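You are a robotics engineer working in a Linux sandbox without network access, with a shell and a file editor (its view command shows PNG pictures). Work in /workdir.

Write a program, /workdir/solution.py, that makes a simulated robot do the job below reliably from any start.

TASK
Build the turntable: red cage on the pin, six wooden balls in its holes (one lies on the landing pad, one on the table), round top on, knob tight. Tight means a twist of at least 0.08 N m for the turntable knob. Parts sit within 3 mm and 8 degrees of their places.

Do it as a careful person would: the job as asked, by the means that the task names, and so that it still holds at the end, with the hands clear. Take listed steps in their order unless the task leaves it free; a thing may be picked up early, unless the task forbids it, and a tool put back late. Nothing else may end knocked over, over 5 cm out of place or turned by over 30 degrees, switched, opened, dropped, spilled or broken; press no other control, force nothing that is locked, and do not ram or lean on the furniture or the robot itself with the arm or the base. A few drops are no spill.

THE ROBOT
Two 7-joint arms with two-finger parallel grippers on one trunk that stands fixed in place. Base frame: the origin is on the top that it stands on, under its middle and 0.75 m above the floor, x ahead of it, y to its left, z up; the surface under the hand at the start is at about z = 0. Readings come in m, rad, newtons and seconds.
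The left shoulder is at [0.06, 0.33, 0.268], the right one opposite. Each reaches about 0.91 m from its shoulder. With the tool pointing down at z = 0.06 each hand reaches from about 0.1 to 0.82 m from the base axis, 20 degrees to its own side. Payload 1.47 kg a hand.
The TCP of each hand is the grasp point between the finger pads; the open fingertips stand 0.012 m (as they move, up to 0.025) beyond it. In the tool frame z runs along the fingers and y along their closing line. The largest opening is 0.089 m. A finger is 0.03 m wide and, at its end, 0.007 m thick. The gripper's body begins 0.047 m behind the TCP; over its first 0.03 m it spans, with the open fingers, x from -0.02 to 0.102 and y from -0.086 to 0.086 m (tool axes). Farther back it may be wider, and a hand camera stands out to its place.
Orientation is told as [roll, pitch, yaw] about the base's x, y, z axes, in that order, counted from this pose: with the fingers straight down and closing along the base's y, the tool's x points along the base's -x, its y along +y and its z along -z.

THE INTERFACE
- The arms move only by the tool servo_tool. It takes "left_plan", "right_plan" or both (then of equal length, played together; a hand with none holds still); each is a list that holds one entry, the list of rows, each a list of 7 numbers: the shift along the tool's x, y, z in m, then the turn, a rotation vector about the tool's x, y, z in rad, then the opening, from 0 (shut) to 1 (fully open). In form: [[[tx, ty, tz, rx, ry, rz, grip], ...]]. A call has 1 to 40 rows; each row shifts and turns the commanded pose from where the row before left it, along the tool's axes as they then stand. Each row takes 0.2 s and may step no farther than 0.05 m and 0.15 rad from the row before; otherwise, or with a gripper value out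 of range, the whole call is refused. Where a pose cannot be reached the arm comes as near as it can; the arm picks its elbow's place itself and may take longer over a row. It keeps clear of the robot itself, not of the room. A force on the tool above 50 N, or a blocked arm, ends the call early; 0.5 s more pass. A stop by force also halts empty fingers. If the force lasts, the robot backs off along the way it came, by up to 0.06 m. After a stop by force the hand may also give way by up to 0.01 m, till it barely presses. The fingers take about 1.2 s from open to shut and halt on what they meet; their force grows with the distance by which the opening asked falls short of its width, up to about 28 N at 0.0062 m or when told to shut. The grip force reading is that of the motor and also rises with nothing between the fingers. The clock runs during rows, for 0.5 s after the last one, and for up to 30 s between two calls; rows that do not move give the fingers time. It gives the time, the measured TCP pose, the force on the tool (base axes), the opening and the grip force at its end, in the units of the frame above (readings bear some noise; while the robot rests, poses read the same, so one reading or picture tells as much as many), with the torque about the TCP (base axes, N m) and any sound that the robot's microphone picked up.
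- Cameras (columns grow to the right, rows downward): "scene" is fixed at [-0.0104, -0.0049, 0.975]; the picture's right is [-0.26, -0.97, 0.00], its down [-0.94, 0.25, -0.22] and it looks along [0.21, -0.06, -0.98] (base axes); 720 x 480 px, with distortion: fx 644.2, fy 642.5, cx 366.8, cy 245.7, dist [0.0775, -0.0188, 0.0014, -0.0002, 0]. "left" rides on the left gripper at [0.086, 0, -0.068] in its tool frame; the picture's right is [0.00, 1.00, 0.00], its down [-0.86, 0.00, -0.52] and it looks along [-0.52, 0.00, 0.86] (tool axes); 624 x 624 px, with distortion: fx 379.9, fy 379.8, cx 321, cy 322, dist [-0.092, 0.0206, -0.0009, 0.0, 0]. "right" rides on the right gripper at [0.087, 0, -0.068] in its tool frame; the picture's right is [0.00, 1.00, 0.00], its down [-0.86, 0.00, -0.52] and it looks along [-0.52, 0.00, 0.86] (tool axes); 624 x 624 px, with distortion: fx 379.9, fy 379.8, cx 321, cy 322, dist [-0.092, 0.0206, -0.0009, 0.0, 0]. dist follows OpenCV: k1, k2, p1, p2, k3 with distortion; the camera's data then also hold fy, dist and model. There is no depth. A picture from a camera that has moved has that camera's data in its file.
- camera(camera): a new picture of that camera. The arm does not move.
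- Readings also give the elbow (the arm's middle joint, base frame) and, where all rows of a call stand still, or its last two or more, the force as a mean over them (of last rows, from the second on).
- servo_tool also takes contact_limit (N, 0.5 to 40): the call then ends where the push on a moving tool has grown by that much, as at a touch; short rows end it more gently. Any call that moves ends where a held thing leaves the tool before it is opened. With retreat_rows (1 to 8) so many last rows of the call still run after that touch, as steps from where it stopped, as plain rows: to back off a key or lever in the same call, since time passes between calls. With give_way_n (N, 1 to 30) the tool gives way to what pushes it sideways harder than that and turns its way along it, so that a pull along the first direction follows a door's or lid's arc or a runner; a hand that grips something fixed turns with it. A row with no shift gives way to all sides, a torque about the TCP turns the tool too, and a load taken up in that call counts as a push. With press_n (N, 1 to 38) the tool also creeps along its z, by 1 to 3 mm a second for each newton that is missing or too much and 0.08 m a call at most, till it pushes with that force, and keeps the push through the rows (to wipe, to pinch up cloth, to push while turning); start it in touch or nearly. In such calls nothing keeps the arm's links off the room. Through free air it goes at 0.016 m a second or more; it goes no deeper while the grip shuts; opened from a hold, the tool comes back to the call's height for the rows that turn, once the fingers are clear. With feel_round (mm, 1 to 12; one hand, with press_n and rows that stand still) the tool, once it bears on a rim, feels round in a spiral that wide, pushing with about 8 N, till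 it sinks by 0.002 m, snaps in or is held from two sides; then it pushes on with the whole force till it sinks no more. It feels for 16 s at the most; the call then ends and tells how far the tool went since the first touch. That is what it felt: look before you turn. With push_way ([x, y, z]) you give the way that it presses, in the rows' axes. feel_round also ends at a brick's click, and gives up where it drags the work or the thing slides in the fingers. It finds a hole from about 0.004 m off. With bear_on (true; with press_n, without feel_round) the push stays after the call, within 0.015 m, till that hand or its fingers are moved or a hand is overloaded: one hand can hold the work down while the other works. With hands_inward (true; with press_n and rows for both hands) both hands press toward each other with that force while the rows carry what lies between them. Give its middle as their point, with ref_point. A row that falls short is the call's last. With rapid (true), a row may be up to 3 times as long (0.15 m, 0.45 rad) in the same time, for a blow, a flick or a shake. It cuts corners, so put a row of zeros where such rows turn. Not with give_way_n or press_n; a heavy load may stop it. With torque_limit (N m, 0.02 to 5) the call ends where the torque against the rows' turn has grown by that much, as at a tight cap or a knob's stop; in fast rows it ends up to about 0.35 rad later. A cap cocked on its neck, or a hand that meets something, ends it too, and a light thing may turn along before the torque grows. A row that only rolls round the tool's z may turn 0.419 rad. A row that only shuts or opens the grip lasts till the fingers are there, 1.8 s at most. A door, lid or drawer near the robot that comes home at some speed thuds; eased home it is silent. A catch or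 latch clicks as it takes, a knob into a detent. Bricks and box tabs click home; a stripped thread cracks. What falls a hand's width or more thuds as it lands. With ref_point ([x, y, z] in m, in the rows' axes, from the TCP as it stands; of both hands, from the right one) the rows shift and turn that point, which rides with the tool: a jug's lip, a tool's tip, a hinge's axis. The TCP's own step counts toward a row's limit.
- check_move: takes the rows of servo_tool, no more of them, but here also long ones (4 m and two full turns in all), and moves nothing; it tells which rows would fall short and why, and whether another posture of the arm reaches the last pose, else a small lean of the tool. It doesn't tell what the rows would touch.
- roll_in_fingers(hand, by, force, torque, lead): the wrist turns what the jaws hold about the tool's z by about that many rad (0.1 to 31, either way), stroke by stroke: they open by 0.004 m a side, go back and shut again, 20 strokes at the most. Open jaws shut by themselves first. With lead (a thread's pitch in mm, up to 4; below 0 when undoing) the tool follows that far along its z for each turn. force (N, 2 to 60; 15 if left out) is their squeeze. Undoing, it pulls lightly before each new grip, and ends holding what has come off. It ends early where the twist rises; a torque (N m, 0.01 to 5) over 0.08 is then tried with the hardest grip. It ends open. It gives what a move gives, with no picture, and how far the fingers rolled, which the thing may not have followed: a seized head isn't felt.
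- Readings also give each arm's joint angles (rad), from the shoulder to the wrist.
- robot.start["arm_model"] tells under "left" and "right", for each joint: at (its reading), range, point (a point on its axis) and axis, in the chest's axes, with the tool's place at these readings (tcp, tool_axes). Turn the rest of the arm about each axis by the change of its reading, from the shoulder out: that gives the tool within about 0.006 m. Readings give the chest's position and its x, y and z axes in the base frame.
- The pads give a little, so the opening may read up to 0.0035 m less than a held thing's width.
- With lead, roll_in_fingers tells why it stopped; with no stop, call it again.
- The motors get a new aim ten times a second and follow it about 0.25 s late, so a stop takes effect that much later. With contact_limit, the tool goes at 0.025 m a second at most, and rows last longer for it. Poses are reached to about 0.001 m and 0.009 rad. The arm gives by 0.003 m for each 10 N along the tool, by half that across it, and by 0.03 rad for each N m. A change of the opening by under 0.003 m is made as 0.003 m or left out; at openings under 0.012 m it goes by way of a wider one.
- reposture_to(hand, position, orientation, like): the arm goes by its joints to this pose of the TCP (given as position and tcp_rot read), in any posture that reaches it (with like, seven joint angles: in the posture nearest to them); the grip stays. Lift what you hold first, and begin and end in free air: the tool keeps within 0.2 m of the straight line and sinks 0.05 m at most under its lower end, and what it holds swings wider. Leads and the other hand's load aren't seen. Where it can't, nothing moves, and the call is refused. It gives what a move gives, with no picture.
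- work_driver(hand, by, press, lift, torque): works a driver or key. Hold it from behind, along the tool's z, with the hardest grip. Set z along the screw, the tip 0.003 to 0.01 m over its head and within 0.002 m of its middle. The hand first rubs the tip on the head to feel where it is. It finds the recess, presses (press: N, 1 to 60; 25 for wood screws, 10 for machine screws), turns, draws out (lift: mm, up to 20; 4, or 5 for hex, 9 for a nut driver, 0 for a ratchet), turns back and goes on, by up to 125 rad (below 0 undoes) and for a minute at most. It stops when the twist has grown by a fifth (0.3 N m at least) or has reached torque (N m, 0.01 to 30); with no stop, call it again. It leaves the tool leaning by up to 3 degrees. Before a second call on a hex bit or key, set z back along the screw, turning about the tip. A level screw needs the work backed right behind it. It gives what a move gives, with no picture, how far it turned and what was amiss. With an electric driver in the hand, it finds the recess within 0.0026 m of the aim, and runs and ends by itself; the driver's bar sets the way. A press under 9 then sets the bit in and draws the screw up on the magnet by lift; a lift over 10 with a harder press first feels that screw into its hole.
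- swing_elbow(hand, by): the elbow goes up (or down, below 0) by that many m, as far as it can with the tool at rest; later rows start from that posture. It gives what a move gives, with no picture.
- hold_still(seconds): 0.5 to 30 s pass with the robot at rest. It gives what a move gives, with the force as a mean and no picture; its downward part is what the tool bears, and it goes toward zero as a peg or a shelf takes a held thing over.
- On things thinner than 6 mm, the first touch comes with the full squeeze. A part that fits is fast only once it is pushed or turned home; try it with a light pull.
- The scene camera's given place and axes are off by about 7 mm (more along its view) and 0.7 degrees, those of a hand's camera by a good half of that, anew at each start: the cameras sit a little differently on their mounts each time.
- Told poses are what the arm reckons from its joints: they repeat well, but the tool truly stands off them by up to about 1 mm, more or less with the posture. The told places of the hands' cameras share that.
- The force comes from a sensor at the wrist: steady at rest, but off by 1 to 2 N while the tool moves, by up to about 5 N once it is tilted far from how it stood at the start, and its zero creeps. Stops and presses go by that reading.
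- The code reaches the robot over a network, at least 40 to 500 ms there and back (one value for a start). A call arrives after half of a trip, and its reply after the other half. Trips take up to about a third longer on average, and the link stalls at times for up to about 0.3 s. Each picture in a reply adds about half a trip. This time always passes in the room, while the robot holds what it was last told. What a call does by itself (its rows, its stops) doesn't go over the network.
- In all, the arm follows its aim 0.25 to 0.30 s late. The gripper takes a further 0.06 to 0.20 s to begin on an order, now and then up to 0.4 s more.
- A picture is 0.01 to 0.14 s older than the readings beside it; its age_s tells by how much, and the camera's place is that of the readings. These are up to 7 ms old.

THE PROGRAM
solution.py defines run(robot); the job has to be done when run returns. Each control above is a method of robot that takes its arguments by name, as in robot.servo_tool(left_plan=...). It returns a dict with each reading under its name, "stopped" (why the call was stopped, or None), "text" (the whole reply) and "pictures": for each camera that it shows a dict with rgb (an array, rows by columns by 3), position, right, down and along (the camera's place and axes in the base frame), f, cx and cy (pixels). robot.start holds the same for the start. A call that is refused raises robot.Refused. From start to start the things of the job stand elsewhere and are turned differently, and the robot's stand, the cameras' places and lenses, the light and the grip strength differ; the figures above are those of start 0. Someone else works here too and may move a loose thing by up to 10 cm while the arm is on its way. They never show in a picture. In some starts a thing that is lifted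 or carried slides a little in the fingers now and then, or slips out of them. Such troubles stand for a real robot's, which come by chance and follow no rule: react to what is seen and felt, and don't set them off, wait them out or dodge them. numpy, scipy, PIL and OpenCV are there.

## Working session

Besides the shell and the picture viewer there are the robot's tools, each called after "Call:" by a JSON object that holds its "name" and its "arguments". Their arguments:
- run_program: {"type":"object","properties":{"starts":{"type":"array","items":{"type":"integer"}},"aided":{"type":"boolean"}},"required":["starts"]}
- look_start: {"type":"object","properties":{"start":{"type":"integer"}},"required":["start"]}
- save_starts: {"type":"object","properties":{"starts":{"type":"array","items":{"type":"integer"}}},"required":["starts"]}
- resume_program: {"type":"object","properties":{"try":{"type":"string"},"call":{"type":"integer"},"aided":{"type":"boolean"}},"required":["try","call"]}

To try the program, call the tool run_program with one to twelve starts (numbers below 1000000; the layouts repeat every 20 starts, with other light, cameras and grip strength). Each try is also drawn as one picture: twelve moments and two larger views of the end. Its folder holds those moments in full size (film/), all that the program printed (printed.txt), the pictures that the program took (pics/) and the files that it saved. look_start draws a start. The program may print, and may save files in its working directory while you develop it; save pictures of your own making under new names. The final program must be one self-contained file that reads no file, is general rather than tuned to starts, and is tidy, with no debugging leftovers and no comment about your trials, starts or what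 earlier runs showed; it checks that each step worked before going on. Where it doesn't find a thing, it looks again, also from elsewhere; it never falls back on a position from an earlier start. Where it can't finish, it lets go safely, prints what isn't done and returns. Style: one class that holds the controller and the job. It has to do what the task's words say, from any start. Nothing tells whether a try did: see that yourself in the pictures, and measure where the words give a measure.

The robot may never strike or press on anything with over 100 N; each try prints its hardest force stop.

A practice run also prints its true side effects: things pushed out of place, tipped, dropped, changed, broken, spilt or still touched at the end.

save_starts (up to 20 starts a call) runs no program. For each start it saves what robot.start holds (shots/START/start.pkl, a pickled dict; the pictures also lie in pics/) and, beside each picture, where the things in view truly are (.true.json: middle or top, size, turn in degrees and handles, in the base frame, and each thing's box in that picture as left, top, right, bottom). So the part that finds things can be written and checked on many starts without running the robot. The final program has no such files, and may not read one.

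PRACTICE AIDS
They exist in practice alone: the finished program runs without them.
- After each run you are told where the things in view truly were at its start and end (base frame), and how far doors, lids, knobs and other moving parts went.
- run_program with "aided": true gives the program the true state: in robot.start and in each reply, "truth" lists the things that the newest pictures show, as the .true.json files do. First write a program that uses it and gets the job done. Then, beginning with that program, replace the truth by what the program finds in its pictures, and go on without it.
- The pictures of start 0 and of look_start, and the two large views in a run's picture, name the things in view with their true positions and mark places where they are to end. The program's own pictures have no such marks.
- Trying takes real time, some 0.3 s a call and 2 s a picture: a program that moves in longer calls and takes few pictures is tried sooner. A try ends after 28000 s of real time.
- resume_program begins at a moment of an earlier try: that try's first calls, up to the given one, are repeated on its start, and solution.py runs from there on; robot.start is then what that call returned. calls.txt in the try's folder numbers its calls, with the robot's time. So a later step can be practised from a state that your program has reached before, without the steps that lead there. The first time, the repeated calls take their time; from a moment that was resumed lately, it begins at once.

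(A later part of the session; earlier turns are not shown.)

View /workdir/my/scenes0.png

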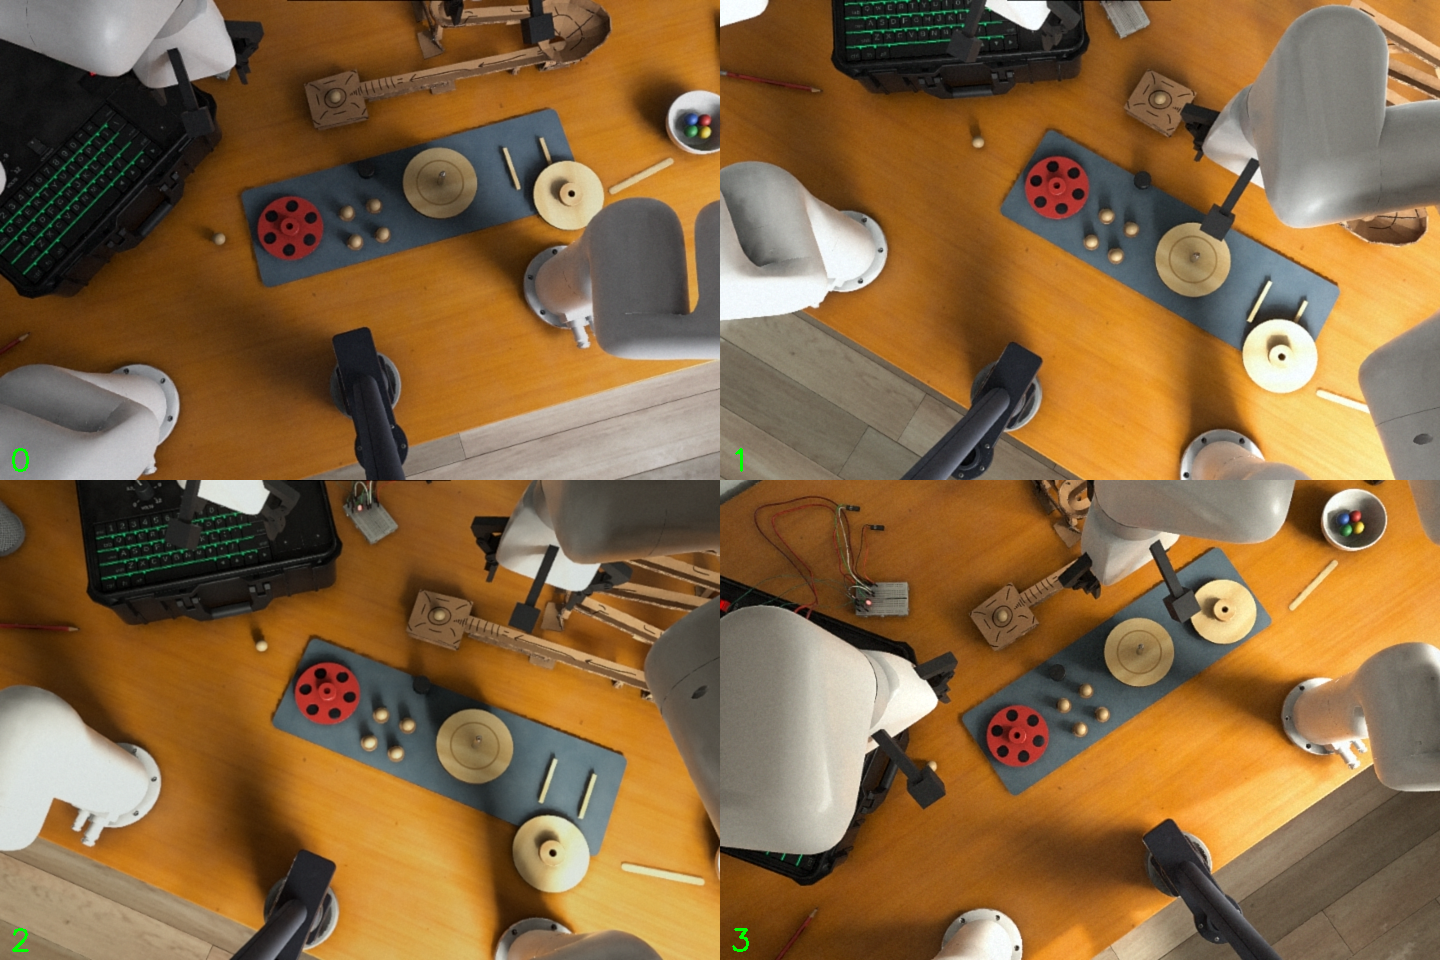

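View /workdir/my/scenes4.png

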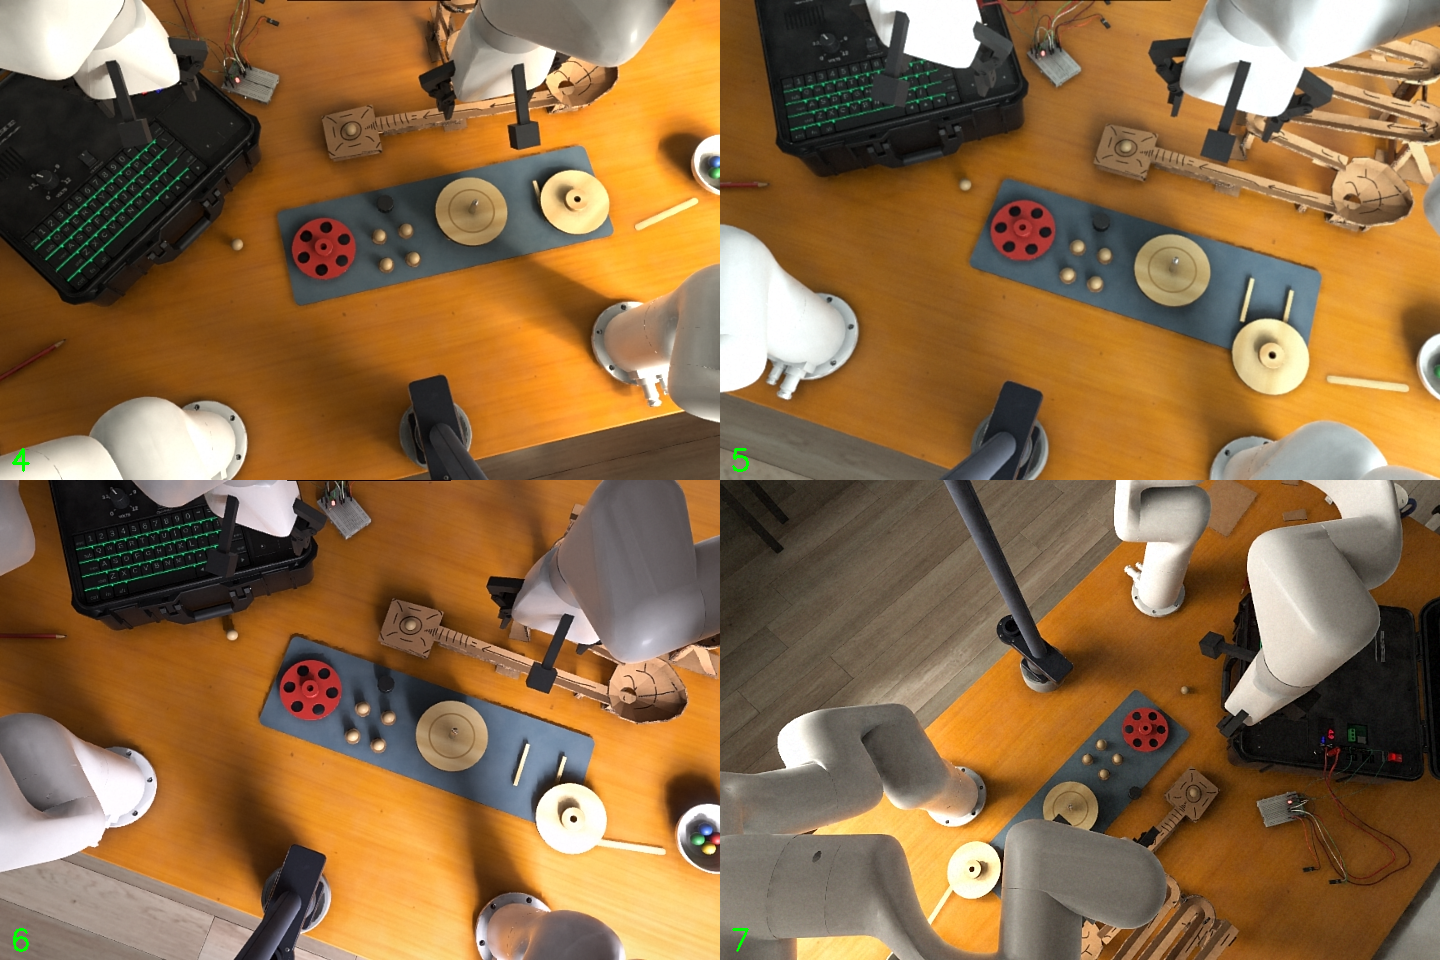

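View /workdir/my/scenes8.png

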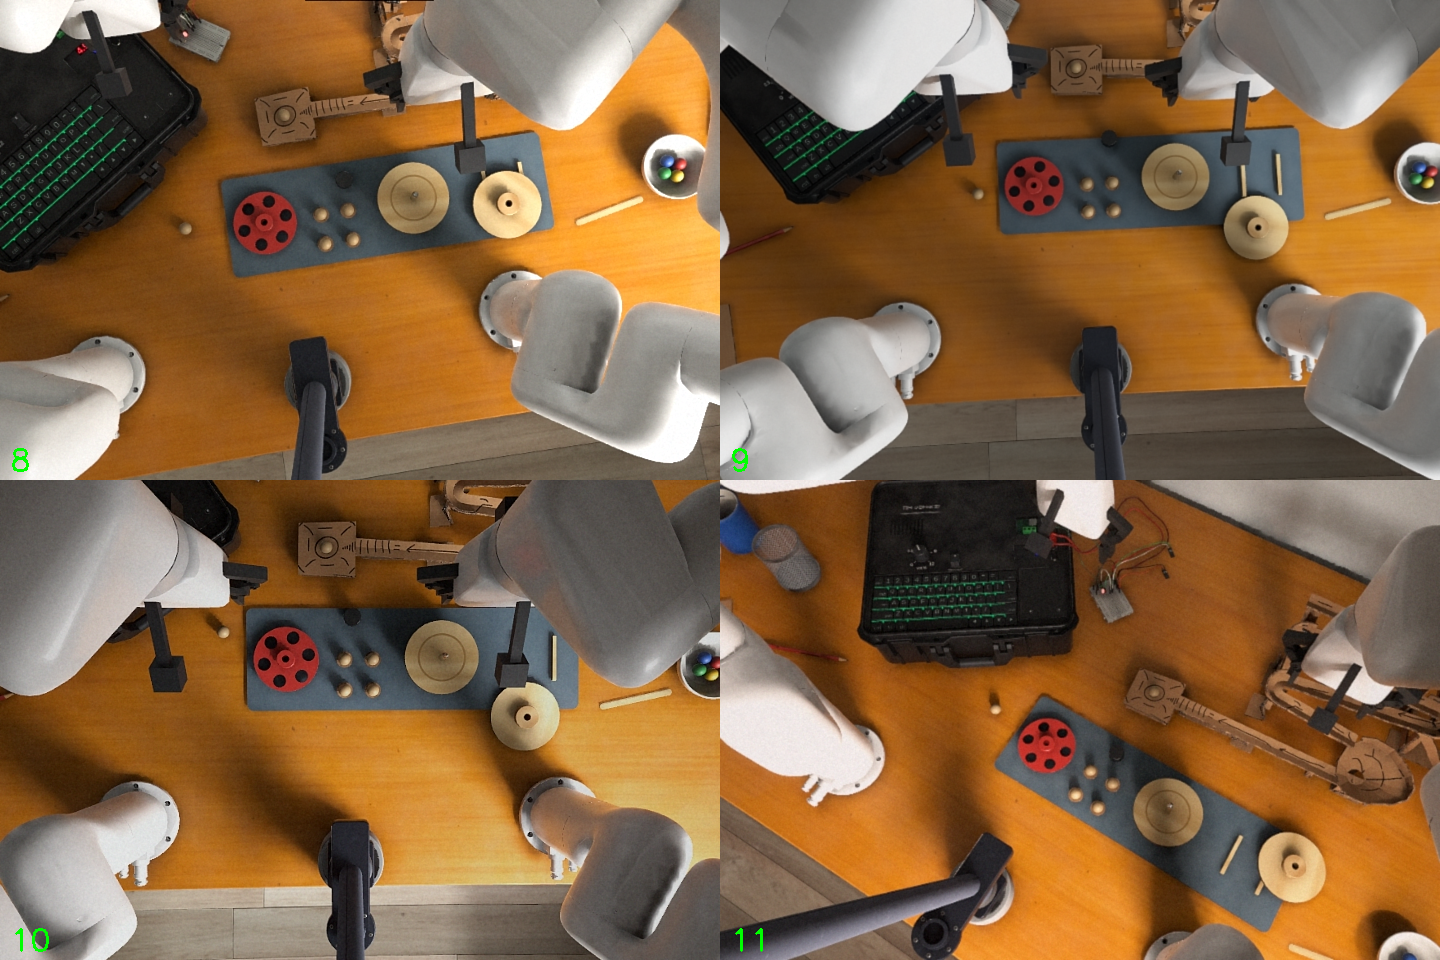

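View /workdir/my/scenes12.png

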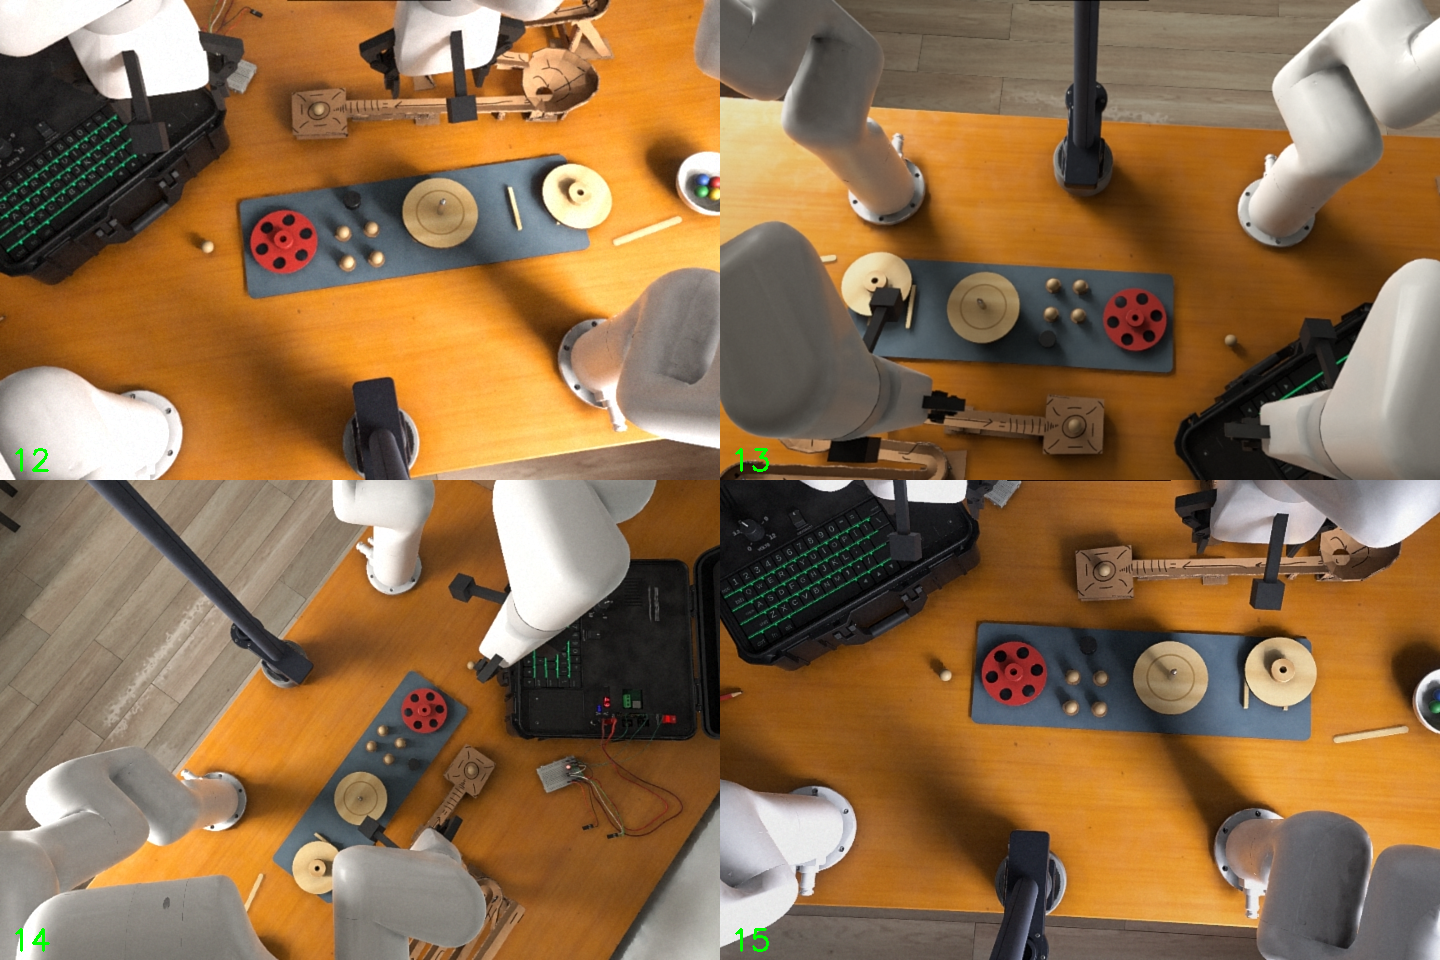

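View /workdir/my/scenes16.png

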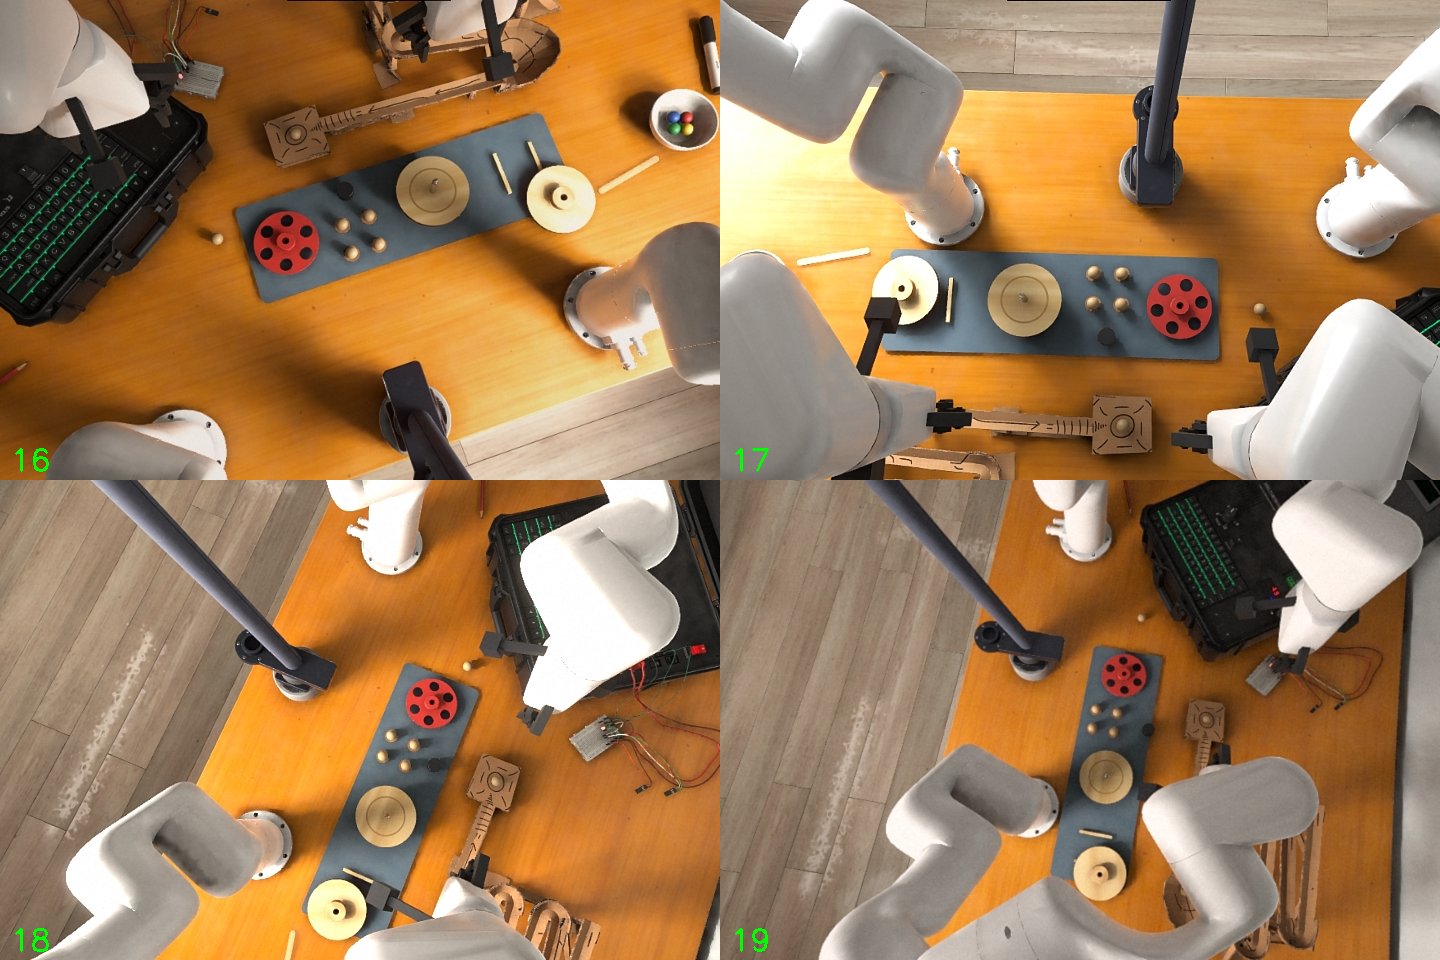

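```bash
cd /workdir && python3 -c "
import json,pickle
for i in range(20):
    s=pickle.load(open(f'shots/{i}/start.pkl','rb'))
    t=json.load(open(f'shots/{i}/pics/000_scene.true.json'))['things']
    print(i,'L',s['left_position'],'R',s['right_position'],'cam',s['pictures']['scene']['position'],s['pictures']['scene']['f'],s['pictures']['right']['f'],s['pictures']['right']['rgb'].shape)
    o=[]
    for x in t:
        if 'key' in x['name']: continue
        if x['name']=='wooden ball': o.append('b'+str([round(v*1000) for v in x['centre']]).replace(' ',''))
        else: o.append(x['name'][-5:]+str([round(v*1000) for v in x['centre']]).replace(' ','')+'t'+str(x.get('tilt'))+'s'+str([round(v*1000) for v in x.get('size',[])]).replace(' ',''))
    print('   ',' '.join(o))
"
```

```text
0 L [0.3816, 0.0879, 0.2908] R [0.3804, -0.2638, 0.3033] cam [-0.0104 -0.0049  0.975 ] 644.2 379.9 (624, 624, 3)
     cage[260,48,13]t0s[100,100,18] b[212,-42,14] b[212,-86,14] b[260,-42,14] b[260,-86,14] b[445,-73,28] b[274,158,10] d top[193,-379,15]t7s[108,108,18]  knob[319,-90,12]t0s[28,28,16]
1 L [0.4163, 0.2016, 0.2666] R [0.3727, -0.121, 0.3005] cam [ 0.1042 -0.088   0.9975] 644.2 379.9 (624, 624, 3)
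     cage[310,98,13]t0s[100,100,18] b[262,8,14] b[262,-36,14] b[310,8,14] b[310,-36,14] b[513,28,28] b[312,245,10] d top[251,-322,16]t7s[108,108,18]  knob[387,-13,12]t0s[28,28,16]
2 L [0.3997, 0.233, 0.2875] R [0.4462, -0.1223, 0.2857] cam [ 0.0362 -0.088   0.9611] 644.2 379.9 (624, 624, 3)
     cage[310,98,13]t0s[100,100,18] b[262,8,14] b[262,-36,14] b[310,8,14] b[310,-36,14] b[493,-16,28] b[344,227,10] d top[209,-296,12]t3s[108,108,18]  knob[378,-32,12]t0s[28,28,16]
3 L [0.3524, 0.1701, 0.3584] R [0.3687, -0.1329, 0.3177] cam [0.177  0.0396 0.9964] 606.1 379.9 (624, 624, 3)
     cage[310,98,13]t0s[100,100,18] b[262,8,14] b[262,-36,14] b[310,8,14] b[310,-36,14] b[487,10,28] b[348,242,10] d top[291,-297,19]t0s[108,108,18]  knob[360,-14,12]t0s[28,28,16] stand[310,-140,45]t0s[112,112,83]
4 L [0.4603, 0.2588, 0.3037] R [0.3693, -0.1299, 0.3012] cam [0.0333 0.0997 0.9848] 644.2 379.9 (624, 624, 3)
     cage[310,98,13]t0s[100,100,18] b[262,8,14] b[262,-36,14] b[310,8,14] b[310,-36,14] b[494,13,28] b[348,231,10] d top[294,-310,19]t0s[108,108,18]  knob[360,-14,12]t0s[28,28,16]
5 L [0.3495, 0.1759, 0.3354] R [0.3679, -0.1333, 0.3711] cam [-0.0317 -0.1139  0.9368] 644.2 379.9 (624, 624, 3)
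     cage[310,98,13]t0s[100,100,18] b[262,8,14] b[262,-36,14] b[310,8,14] b[310,-36,14] b[494,-12,28] b[356,214,10] d top[236,-310,15]t6s[108,108,18]  knob[360,-14,12]t0s[28,28,16]
6 L [0.4268, 0.1786, 0.2824] R [0.4223, -0.1898, 0.2793] cam [ 0.0932 -0.0773  1.0182] 644.2 379.9 (624, 624, 3)
     cage[310,98,13]t0s[100,100,18] b[262,8,14] b[262,-36,14] b[310,8,14] b[310,-36,14] b[465,-18,28] b[355,254,10] d top[254,-355,15]t7s[108,108,18]  knob[360,-14,12]t0s[28,28,16]
7 L [0.382, 0.0839, 0.3305] R [0.3962, -0.2381, 0.2946] cam [ 0.3628 -0.2529  1.0109] 477.9 379.9 (624, 624, 3)
     cage[260,48,13]t0s[100,100,18] b[212,-42,14] b[212,-86,14] b[260,-42,14] b[260,-86,14] b[424,7,28] b[266,179,10] d top[196,-405,15]t6s[108,108,18]  knob[335,-73,12]t0s[28,28,16] l run[507,-219,105]t0s[538,278,210]
8 L [0.4741, 0.1293, 0.2872] R [0.3309, -0.2094, 0.3506] cam [ 0.1324 -0.0968  1.009 ] 631.8 379.9 (624, 624, 3)
     cage[260,48,13]t0s[100,100,18] b[212,-42,14] b[212,-86,14] b[260,-42,14] b[260,-86,14] b[423,-9,28] b[271,174,10] d top[229,-338,19]t0s[108,108,18]  knob[309,-87,12]t0s[28,28,16]  plug[543,208,114]t0s[11,11,45]  plug[562,221,114]t0s[11,11,45]
9 L [0.3694, 0.1294, 0.3564] R [0.3644, -0.1425, 0.3154] cam [0.1567 0.017  0.9683] 563.4 379.9 (624, 624, 3)
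     cage[310,98,13]t0s[100,100,18] b[262,8,14] b[262,-36,14] b[310,8,14] b[310,-36,14] b[507,17,28] b[302,195,10] d top[220,-276,12]t4s[108,108,18]  knob[386,-34,12]t0s[28,28,16] stand[310,-140,45]t0s[112,112,83]
10 L [0.358, 0.1594, 0.3328] R [0.3607, -0.152, 0.3156] cam [ 0.2402 -0.0016  0.9731] 611.7 379.9 (624, 624, 3)
     cage[310,98,13]t0s[100,100,18] b[262,8,14] b[262,-36,14] b[310,8,14] b[310,-36,14] b[478,34,28] b[353,195,10] d top[218,-275,12]t4s[108,108,18]  knob[375,-5,12]t0s[28,28,16]
11 L [0.4889, 0.1168, 0.2751] R [0.4538, -0.2971, 0.2688] cam [-0.0048 -0.2074  0.9992] 604.3 379.9 (624, 624, 3)
     cage[260,48,13]t0s[100,100,18] b[212,-42,14] b[212,-86,14] b[260,-42,14] b[260,-86,14] b[440,-63,28] b[271,165,10] d top[292,-399,16]t7s[108,108,18]  knob[310,-64,12]t0s[28,28,16]  plug[543,208,114]t0s[11,11,45]  plug[562,221,114]t0s[11,11,45] l run[544,-282,105]t0s[538,278,210]
12 L [0.3558, 0.1642, 0.3556] R [0.3732, -0.1192, 0.3018] cam [-0.0386  0.0251  0.9544] 644.2 379.9 (624, 624, 3)
     cage[310,98,13]t0s[100,100,18] b[262,8,14] b[262,-36,14] b[310,8,14] b[310,-36,14] b[519,17,28] b[320,214,10] d top[314,-358,15]t7s[108,108,18]  knob[360,-14,12]t0s[28,28,16] stand[310,-140,45]t0s[112,112,83]
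13 L [0.4366, 0.2461, 0.313] R [0.4279, -0.1758, 0.3011] cam [0.4613 0.0263 0.9977] 627.3 379.9 (624, 624, 3)
     cage[260,98,13]t0s[100,100,18] b[212,8,14] b[212,-36,14] b[260,8,14] b[260,-36,14] b[429,13,28] b[285,251,10] d top[226,-318,18]t6s[108,108,18]  knob[301,-38,12]t0s[28,28,16]
14 L [0.3451, 0.1838, 0.3559] R [0.438, -0.1498, 0.2926] cam [ 0.297  -0.0986  1.0288] 464.6 379.9 (624, 624, 3)
     cage[310,98,13]t0s[100,100,18] b[262,8,14] b[262,-36,14] b[310,8,14] b[310,-36,14] b[467,49,28] b[336,245,10] d top[322,-311,19]t0s[108,108,18]  knob[360,-14,12]t0s[28,28,16] l run[554,-176,105]t0s[538,278,210] stand[310,-140,45]t0s[112,112,83]
15 L [0.447, 0.1201, 0.2844] R [0.4008, -0.2312, 0.3253] cam [ 0.0937 -0.071   0.9956] 644.2 379.9 (624, 624, 3)
     cage[310,48,13]t0s[100,100,18] b[262,-42,14] b[262,-86,14] b[310,-42,14] b[310,-86,14] b[477,-82,28] b[302,154,10] d top[333,-360,19]t0s[108,108,18]  knob[360,-64,12]t0s[28,28,16]
16 L [0.408, 0.2185, 0.3283] R [0.4226, -0.1884, 0.2673] cam [0.0409 0.0583 0.9717] 644.2 379.9 (624, 624, 3)
     cage[310,98,13]t0s[100,100,18] b[262,8,14] b[262,-36,14] b[310,8,14] b[310,-36,14] b[471,32,28] b[351,198,10] d top[239,-330,15]t6s[108,108,18]  knob[360,-14,12]t0s[28,28,16] l run[553,-195,105]t0s[538,278,210]
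17 L [0.3824, 0.0805, 0.2897] R [0.3686, -0.2793, 0.3277] cam [ 0.3409 -0.0818  1.0147] 644.2 379.9 (624, 624, 3)
     cage[210,48,13]t0s[100,100,18] b[162,-42,14] b[162,-86,14] b[210,-42,14] b[210,-86,14] b[390,-37,28] b[210,173,10] d top[197,-379,18]t9s[108,108,18]  knob[260,-64,12]t0s[28,28,16]  plug[493,208,114]t0s[11,11,45]
18 L [0.3869, 0.0612, 0.2899] R [0.3708, -0.2768, 0.3323] cam [ 0.2303 -0.1978  1.0006] 526.5 379.9 (624, 624, 3)
     cage[260,48,13]t0s[100,100,18] b[212,-42,14] b[212,-86,14] b[260,-42,14] b[260,-86,14] b[427,-49,28] b[299,147,10] d top[242,-379,18]t9s[108,108,18]  knob[310,-64,12]t0s[28,28,16]
19 L [0.4624, 0.0167, 0.2776] R [0.3587, -0.2926, 0.3233] cam [ 0.1971 -0.3483  1.0381] 470.0 379.9 (624, 624, 3)
     cage[210,-2,13]t0s[100,100,18] b[162,-92,14] b[162,-136,14] b[210,-92,14] b[210,-136,14] b[404,-74,28] b[227,145,10] d top[232,-435,17]t9s[108,108,18]  knob[284,-118,12]t0s[28,28,16]  plug[493,158,114]t0s[11,11,45]  plug[512,171,114]t0s[11,11,45]  wire[551,139,97]tNones[]  wire[543,80,60]tNones[]  wire[537,145,88]tNones[]  wire[541,78,48]tNones[]
```

```bash
cd /workdir && python3 -c "
import json,pickle,glob
seen={}
for f in sorted(glob.glob('shots/*/pics/*.true.json')):
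    for x in json.load(open(f))['things']:
        if 'key' in x['name']: continue
        if x['name'] not in seen:
            seen[x['name']]=1; print(f,x)
        for k in x: 
            if k not in seen: seen[k]=1; print('KEY',k)
    d=json.load(open(f))
    for k in d:
        if k not in seen: seen[k]=1; print('TOP',k)
"
python3 -c "
import pickle,cv2,numpy as np
def g(i,c): return pickle.load(open(f'shots/{i}/start.pkl','rb'))['pictures'][c]['rgb'][:,:,::-1].copy()
m=np.vstack([np.hstack([g(1,'right'),g(1,'left')]),np.hstack([g(8,'right'),g(12,'right')])])
cv2.imwrite('my/h.png',m)
"
```

```text
shots/0/pics/000_left.true.json {'name': 'ball cage', 'centre': [0.26, 0.048, 0.013], 'size': [0.1, 0.1, 0.018], 'yaw': -78.0, 'tilt': 0, 'foot_top_z': [0.004, 0.022], 'box': [201, -11, 331, 119]}
KEY name
KEY centre
KEY size
KEY yaw
KEY tilt
KEY foot_top_z
KEY box
shots/0/pics/000_left.true.json {'name': 'wooden ball', 'centre': [0.212, -0.042, 0.014], 'size': [0.019, 0.019, 0.019], 'yaw': -90.0, 'tilt': 101, 'foot_top_z': [0.001, 0.027]}
shots/0/pics/000_left.true.json {'name': 'round top', 'centre': [0.193, -0.379, 0.015], 'size': [0.108, 0.108, 0.018], 'yaw': 178.0, 'tilt': 7, 'foot_top_z': [-0.001, 0.032]}
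shots/0/pics/000_left.true.json {'name': 'turntable knob', 'centre': [0.319, -0.09, 0.012], 'size': [0.028, 0.028, 0.016], 'yaw': -23.0, 'tilt': 0, 'foot_top_z': [0.004, 0.02], 'box': [93, 113, 133, 151]}
TOP time_s
TOP things
shots/11/pics/000_left.true.json {'name': 'black banana plug', 'centre': [0.543, 0.208, 0.114], 'size': [0.011, 0.011, 0.045], 'yaw': -55.0, 'tilt': 0, 'foot_top_z': [0.092, 0.137], 'box': [442, 313, 469, 347]}
shots/11/pics/000_left.true.json {'name': 'red banana plug', 'centre': [0.562, 0.221, 0.114], 'size': [0.011, 0.011, 0.045], 'yaw': -55.0, 'tilt': 0, 'foot_top_z': [0.092, 0.137], 'box': [458, 338, 482, 368]}
shots/11/pics/000_left.true.json {'name': 'cardboard ball run', 'centre': [0.544, -0.282, 0.105], 'size': [0.538, 0.278, 0.21], 'yaw': -85.0, 'tilt': 0, 'foot_top_z': [0.0, 0.21], 'box': [-11, 89, 168, 375]}
shots/12/pics/000_left.true.json {'name': 'turntable stand', 'centre': [0.31, -0.14, 0.045], 'size': [0.112, 0.112, 0.083], 'yaw': -90.0, 'tilt': 0, 'foot_top_z': [0.004, 0.087], 'box': [-10, 96, 81, 219]}
shots/19/pics/000_left.true.json {'name': 'green signal wire', 'centre': [0.551, 0.139, 0.097], 'corners': [[0.562, 0.219, 0.122], [0.556, 0.221, 0.118], [0.533, 0.088, 0.061], [0.543, 0.086, 0.089]], 'top_z': 0.124, 'box': [402, 287, 583, 389]}
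KEY corners
KEY top_z
shots/19/pics/000_left.true.json {'name': 'short black jumper wire', 'centre': [0.543, 0.08, 0.06], 'corners': [[0.565, 0.072, 0.04], [0.522, 0.087, 0.04], [0.522, 0.087, 0.04], [0.565, 0.072, 0.04]], 'top_z': 0.091, 'box': [379, 279, 407, 348]}
shots/19/pics/000_left.true.json {'name': 'short white jumper wire', 'centre': [0.541, 0.078, 0.048], 'corners': [[0.544, 0.091, 0.035], [0.544, 0.091, 0.035], [0.537, 0.065, 0.035], [0.537, 0.065, 0.035]], 'top_z': 0.07, 'box': [372, 295, 403, 326]}
```

View /workdir/my/h.png

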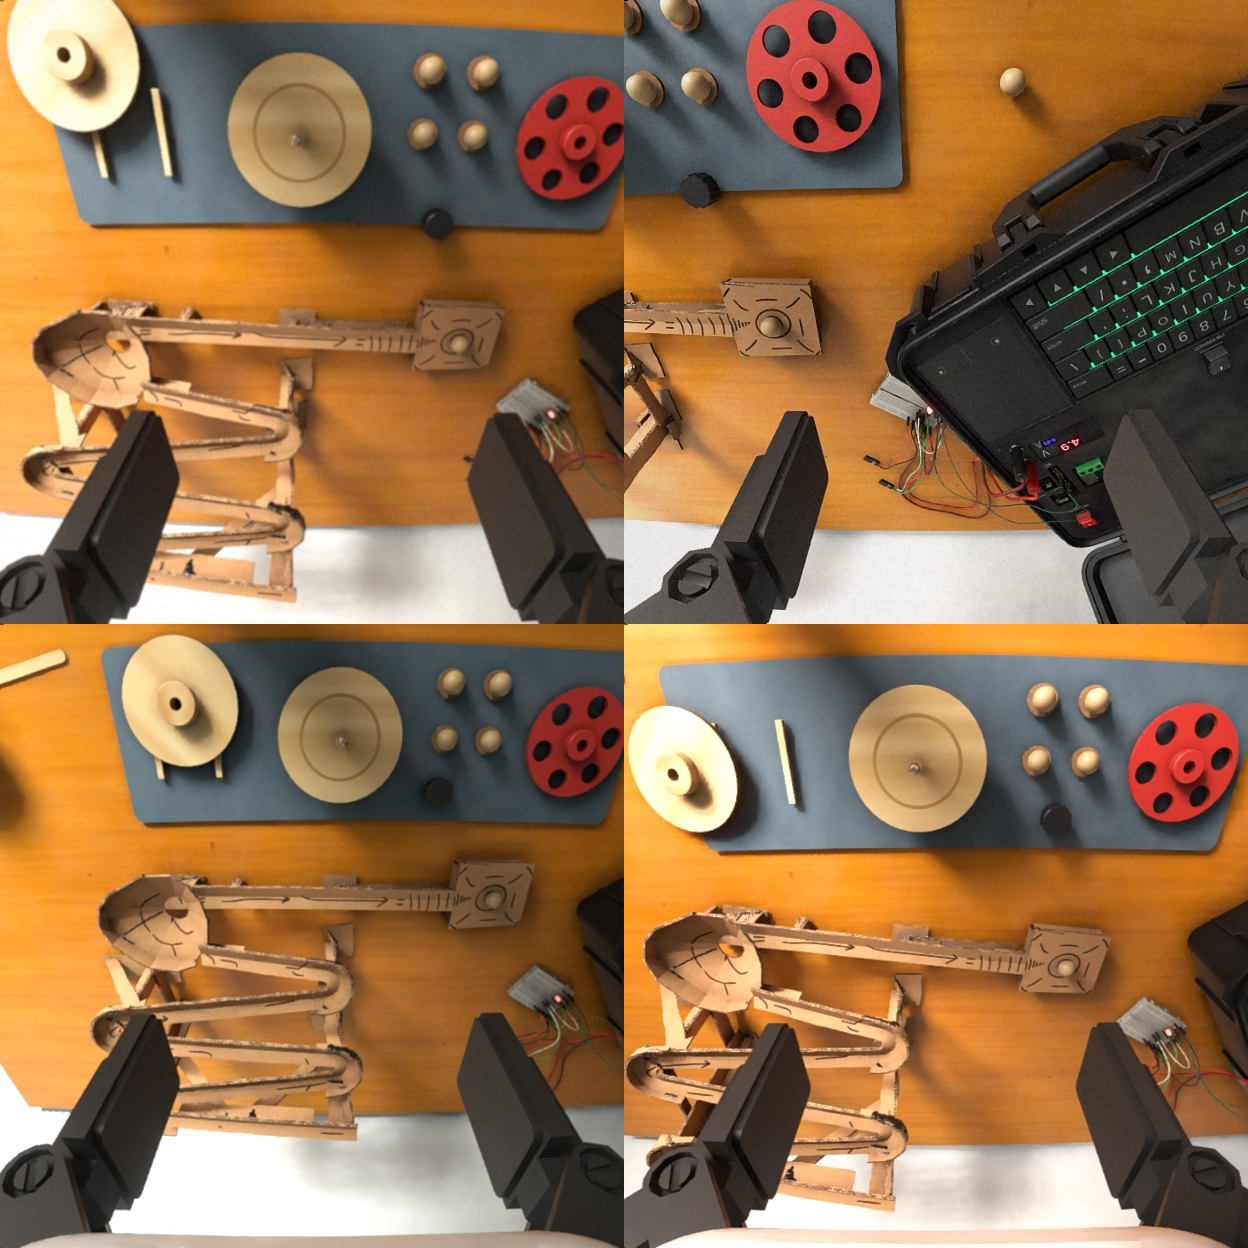

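```bash
cd /workdir && cat > base.py <<'EOF'
import numpy as np, cv2, pickle
from scipy.spatial.transform import Rotation as Rot
R0=np.diag([-1.,1.,-1.])
def orient(yaw=0.,pitch=0.,roll=0.):
    return Rot.from_euler('xyz',[roll,pitch,yaw]).as_matrix()@R0
class B:
    def __init__(s,robot):
        s.r=robot; s.last=robot.start; s.n=0; s.log=[]
        s.grip={h:min(1.,s.last[h+'_width']/0.0888) for h in('left','right')}
    def pose(s,h):
        r=s.last[h+'_tcp_rot']
        return np.array(s.last[h+'_position']),orient(r[2],r[1],r[0])
    def rows(s,h,p,R,g,step=0.04,turn=0.14,frm=None):
        p0,Ra=frm or s.pose(h)
        if R is None: R=Ra
        w=Rot.from_matrix(Ra.T@R).as_rotvec()
        n=int(max(1,np.ceil(np.linalg.norm(p-p0)/step),np.ceil(np.linalg.norm(w)/turn)))
        out=[]
        for i in range(n):
            Ri=Ra@Rot.from_rotvec(w*i/n).as_matrix()
            out.append([*map(float,Ri.T@(p-p0)/n),*map(float,w/n),float(g)])
        return out
    def servo(s,h,rows,**kw):
        for i in range(0,len(rows),40):
            s.last=s.r.servo_tool(**{h+'_plan':[rows[i:i+40]]},**kw)
            if s.last['stopped']: break
        l=s.last
        print('t=%.1f'%l['time'],h,l[h+'_position'],l[h+'_tcp_rot'],'F',l[h+'_wrist_force'],'T',l[h+'_ft_torque'],'w',l[h+'_width'],l[h+'_finger_force'],'STOP',l['stopped'],list(l.get('pictures',{})))
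        return l
    def move(s,h,p,R=None,g=None,step=0.04,turn=0.14,**kw):
        if g is not None: s.grip[h]=g
        print('  ->',np.round(p,4))
        return s.servo(h,s.rows(h,np.array(p,float),R,s.grip[h],step,turn),**kw)
    def setgrip(s,h,g):
        s.grip[h]=g
        return s.servo(h,[[0,0,0,0,0,0,g]])
    def pic(s,c,tag=''):
        r=s.r.camera(camera=c)
        d={k:v for k,v in s.last.items() if k not in('pictures','arm_model')}
        d.update({k:v for k,v in r.items() if k!='pictures'})
        d['pic']=r['pictures'][c]; d['cam']=c; d['tag']=tag
        pickle.dump(d,open('p%03d.pkl'%s.n,'wb')); print('pic',s.n,c,tag); s.n+=1
        return r
    def look(s,h,target,dist,yaw,pitch,tag=''):
        R=orient(yaw,pitch)
        al=R@np.array([-0.3,0,0.954])
        p=np.array(target)-al*dist-R@np.array([0.086,0,-0.068])
        s.move(h,p,R)
        return s.pic(h,tag)
EOF
cat base.py > solution.py; cat >> solution.py <<'EOF'
def run(robot):
    b=B(robot)
    h='right'
    st=np.array([0.31,-0.14,0.07])
    r=b.look(h,st,0.2,0,0,'stand'); print(b.last['text']); print(r['text']); print(r.keys())
    b.look(h,st,0.14,0,0,'stand')
    b.look(h,st,0.2,0,0.3,'stand')
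    b.move(h,[0.25,-0.14,0.22],orient(0,0))
    b.move(h,[0.24,-0.14,0.15],orient(0,-0.7)); b.pic(h,'side')
    b.move(h,[0.21,-0.14,0.12],orient(0,-0.8)); b.pic(h,'side')
    b.move(h,[0.25,-0.14,0.22],orient(0,0))
    b.look(h,[0.291,-0.297,0.02],0.16,0,0,'top')
    b.move(h,[0.26,-0.297,0.06],orient(0,0)); b.pic(h,'top')
    b.move(h,[0.26,-0.297,0.2],orient(0,0))
    b.move(h,[0.36,-0.014,0.2],orient(0,0))
    b.look(h,[0.36,-0.014,0.02],0.13,0,0,'knob')
    b.move(h,[0.35,-0.014,0.05],orient(0,0)); b.pic(h,'knob')
    b.move(h,[0.36,-0.014,0.15],orient(0,0))
    b.move(h,[0.487,0.01,0.1],orient(0,0)); b.pic(h,'pad')
    b.move(h,[0.44,0.01,0.08],orient(0,-0.3)); b.pic(h,'pad')
    b.move(h,[0.36,-0.014,0.25],orient(0,0))
    b.move(h,[0.3,-0.3,0.3],orient(0,0))
    h='left'
    b.look(h,[0.31,0.098,0.02],0.15,0,0,'cage')
    b.move(h,[0.28,0.098,0.06],orient(0,0)); b.pic(h,'cage')
    b.move(h,[0.24,0.098,0.09],orient(0,-0.5)); b.pic(h,'cage')
    b.move(h,[0.28,0.2,0.2],orient(0,0))
    b.move(h,[0.31,0.24,0.16],orient(0,0)); b.pic(h,'ball')
    b.pic('scene')
EOF
```

```text
(no output)
```

Call:
{"name": "run_program", "arguments": {"starts": [3], "aided": true}}

```text
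start 3: the program ran to its end; ended at 50 s after 39 calls; force stops 0; side effects: none; picture: runs/003_start3/film.png
truly, at the start (base frame, m): ball cage middle [0.31, 0.098, 0.013], turned -78.0 degrees; wooden ball middle [0.262, 0.008, 0.014], turned -90.0 degrees; wooden ball middle [0.262, -0.036, 0.014], turned -90.0 degrees; wooden ball middle [0.31, 0.008, 0.014], turned 90.0 degrees; wooden ball middle [0.31, -0.036, 0.014], turned 90.0 degrees; wooden ball middle [0.487, 0.01, 0.028], turned -89.0 degrees; wooden ball middle [0.348, 0.242, 0.01], turned 100.0 degrees; round top middle [0.291, -0.297, 0.019], turned -77.0 degrees; turntable knob middle [0.36, -0.014, 0.012], turned -90.0 degrees; right arrow key middle [0.446, 0.252, 0.104], slid to -0.0 (shut 0.0, open 0.002); down arrow key middle [0.435, 0.269, 0.104], slid to -0.0 (shut 0.0, open 0.002); up arrow key middle [0.423, 0.286, 0.104], slid to -0.0 (shut 0.0, open 0.002); turntable stand middle [0.31, -0.14, 0.045], turned -90.0 degrees; left arrow key middle [0.411, 0.303, 0.104], slid to -0.0 (shut 0.0, open 0.002); right shift key middle [0.458, 0.275, 0.104], slid to -0.0 (shut 0.0, open 0.002); slash key middle [0.44, 0.301, 0.104], slid to -0.0 (shut 0.0, open 0.002)
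truly, at the end (base frame, m): ball cage middle [0.31, 0.098, 0.013], turned -78.0 degrees; wooden ball middle [0.262, 0.008, 0.014], turned -90.0 degrees; wooden ball middle [0.262, -0.036, 0.014], turned -90.0 degrees; wooden ball middle [0.31, 0.008, 0.014], turned 90.0 degrees; wooden ball middle [0.31, -0.036, 0.014], turned 90.0 degrees; wooden ball middle [0.487, 0.01, 0.028], turned -89.0 degrees; wooden ball middle [0.348, 0.242, 0.01], turned 100.0 degrees; round top middle [0.291, -0.297, 0.019], turned -77.0 degrees; turntable knob middle [0.36, -0.014, 0.012], turned -90.0 degrees; left arrow key middle [0.411, 0.303, 0.104], slid to -0.0 (shut 0.0, open 0.002); up arrow key middle [0.423, 0.286, 0.104], slid to -0.0 (shut 0.0, open 0.002); down arrow key middle [0.435, 0.269, 0.104], slid to -0.0 (shut 0.0, open 0.002); space key middle [0.375, 0.355, 0.104], slid to -0.0 (shut 0.0, open 0.002); carrying handle middle [0.377, 0.292, 0.043], turned to 0.0 degrees (shut 0.0, open 90.0); right arrow key middle [0.446, 0.252, 0.104], slid to -0.0 (shut 0.0, open 0.002); comma key middle [0.421, 0.328, 0.104], slid to -0.0 (shut 0.0, open 0.002)
truly, parts that move: right arrow key slides from 0 (shut) to 2 (open) mm: -0 at the start, -0 to -0 on the way, -0 at the end; down arrow key slides from 0 (shut) to 2 (open) mm: -0 at the start, -0 to -0 on the way, -0 at the end; up arrow key slides from 0 (shut) to 2 (open) mm: -0 at the start, -0 to -0 on the way, -0 at the end; left arrow key slides from 0 (shut) to 2 (open) mm: -0 at the start, -0 to -0 on the way, -0 at the end; right shift key slides from 0 (shut) to 2 (open) mm: -0 at the start, -0 to -0 on the way, -0 at the end; slash key slides from 0 (shut) to 2 (open) mm: -0 at the start, -0 to -0 on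 the way, -0 at the end; full stop key slides from 0 (shut) to 2 (open) mm: -0 at the start, -0 to -0 on the way, -0 at the end; carrying handle turns from 0 (shut) to 90 (open) degrees: 0 at the start, 0 to 0 on the way, 0 at the end
 0.0888 0.0 STOP None []
pic 5 right top
  -> [ 0.26  -0.297  0.06 ]
t=19.2 right [0.261, -0.2967, 0.06] [-0.002, -0.002, -0.002] F [-0.1, -0.1, -0.3] T [-0.01, 0.01, -0.01] w 0.0888 0.0 STOP None []
pic 6 right top
  -> [ 0.26  -0.297  0.2  ]
t=21.5 right [0.26, -0.2973, 0.2001] [-0.005, -0.004, 0.005] F [0.1, 0.1, -0.1] T [-0.02, 0.02, 0.0] w 0.0888 0.2 STOP None []
  -> [ 0.36  -0.014  0.2  ]
t=24.0 right [0.361, -0.0134, 0.2001] [-0.004, 0.009, 0.0] F [0.0, 0.1, -0.3] T [-0.01, 0.0, -0.01] w 0.0888 0.2 STOP None []
  -> [ 0.407 -0.014  0.076]
t=25.7 right [0.4068, -0.0138, 0.076] [0.005, -0.001, 0.001] F [-0.3, 0.0, -0.2] T [-0.01, -0.04, 0.0] w 0.0888 0.1 STOP None []
pic 7 right knob
  -> [ 0.35  -0.014  0.05 ]
t=27.6 right [0.3505, -0.0134, 0.05] [0.002, -0.005, 0.0] F [0.1, 0.0, -0.2] T [0.0, 0.02, 0.0] w 0.0888 0.2 STOP None []
pic 8 right knob
  -> [ 0.36  -0.014  0.15 ]
t=29.8 right [0.3598, -0.0145, 0.1503] [0.004, -0.004, 0.0] F [-0.1, 0.2, -0.2] T [-0.03, 0.0, -0.02] w 0.0888 0.0 STOP None []
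  -> [0.487 0.01  0.1  ]
t=31.6 right [0.4877, 0.0095, 0.0988] [-0.007, 0.005, 0.0] F [-0.3, -0.2, -0.1] T [0.01, -0.03, 0.0] w 0.0888 0.1 STOP None []
pic 9 right pad
  -> [0.44 0.01 0.08]
t=33.7 right [0.4397, 0.0104, 0.0806] [0.004, -0.3, -0.006] F [-0.2, -0.1, -0.7] T [-0.01, -0.05, -0.01] w 0.0888 0.0 STOP None []
pic 10 right pad
  -> [ 0.36  -0.014  0.25 ]
t=36.3 right [0.3602, -0.0139, 0.2508] [0.005, -0.003, 0.005] F [0.0, 0.1, 0.3] T [-0.03, 0.01, -0.02] w 0.0888 0.0 STOP None []
  -> [ 0.3 -0.3  0.3]
t=38.8 right [0.2987, -0.2995, 0.3016] [-0.002, 0.0, -0.007] F [0.1, -0.2, 0.0] T [0.03, 0.01, -0.01] w 0.0888 0.1 STOP None []
  -> [0.351  0.098  0.0951]
t=41.1 left [0.3509, 0.0991, 0.0948] [0.003, 0.003, 0.0] F [-0.1, 0.3, -0.1] T [-0.05, -0.02, 0.0] w 0.0888 0.1 STOP None []
pic 11 left cage
  -> [0.28  0.098 0.06 ]
t=43.0 left [0.2798, 0.0968, 0.0603] [-0.002, -0.007, -0.001] F [0.2, 0.4, -0.3] T [-0.04, 0.02, 0.0] w 0.0888 0.0 STOP None []
pic 12 left cage
  -> [0.24  0.098 0.09 ]
t=45.5 left [0.2398, 0.0985, 0.0903] [-0.003, -0.497, 0.002] F [0.1, -0.1, 0.0] T [0.02, 0.02, 0.01] w 0.0888 0.0 STOP None []
pic 13 left cage
  -> [0.28 0.2  0.2 ]
t=47.8 left [0.2802, 0.199, 0.1996] [-0.003, 0.0, -0.004] F [0.0, 0.4, 0.2] T [-0.07, 0.0, 0.0] w 0.0888 0.0 STOP None []
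  -> [0.31 0.24 0.16]
t=49.1 left [0.3098, 0.2415, 0.1608] [0.004, 0.003, 0.007] F [-0.2, 0.3, 0.1] T [-0.04, -0.03, 0.01] w 0.0888 0.1 STOP None []
pic 14 left ball
pic 15 scene
```

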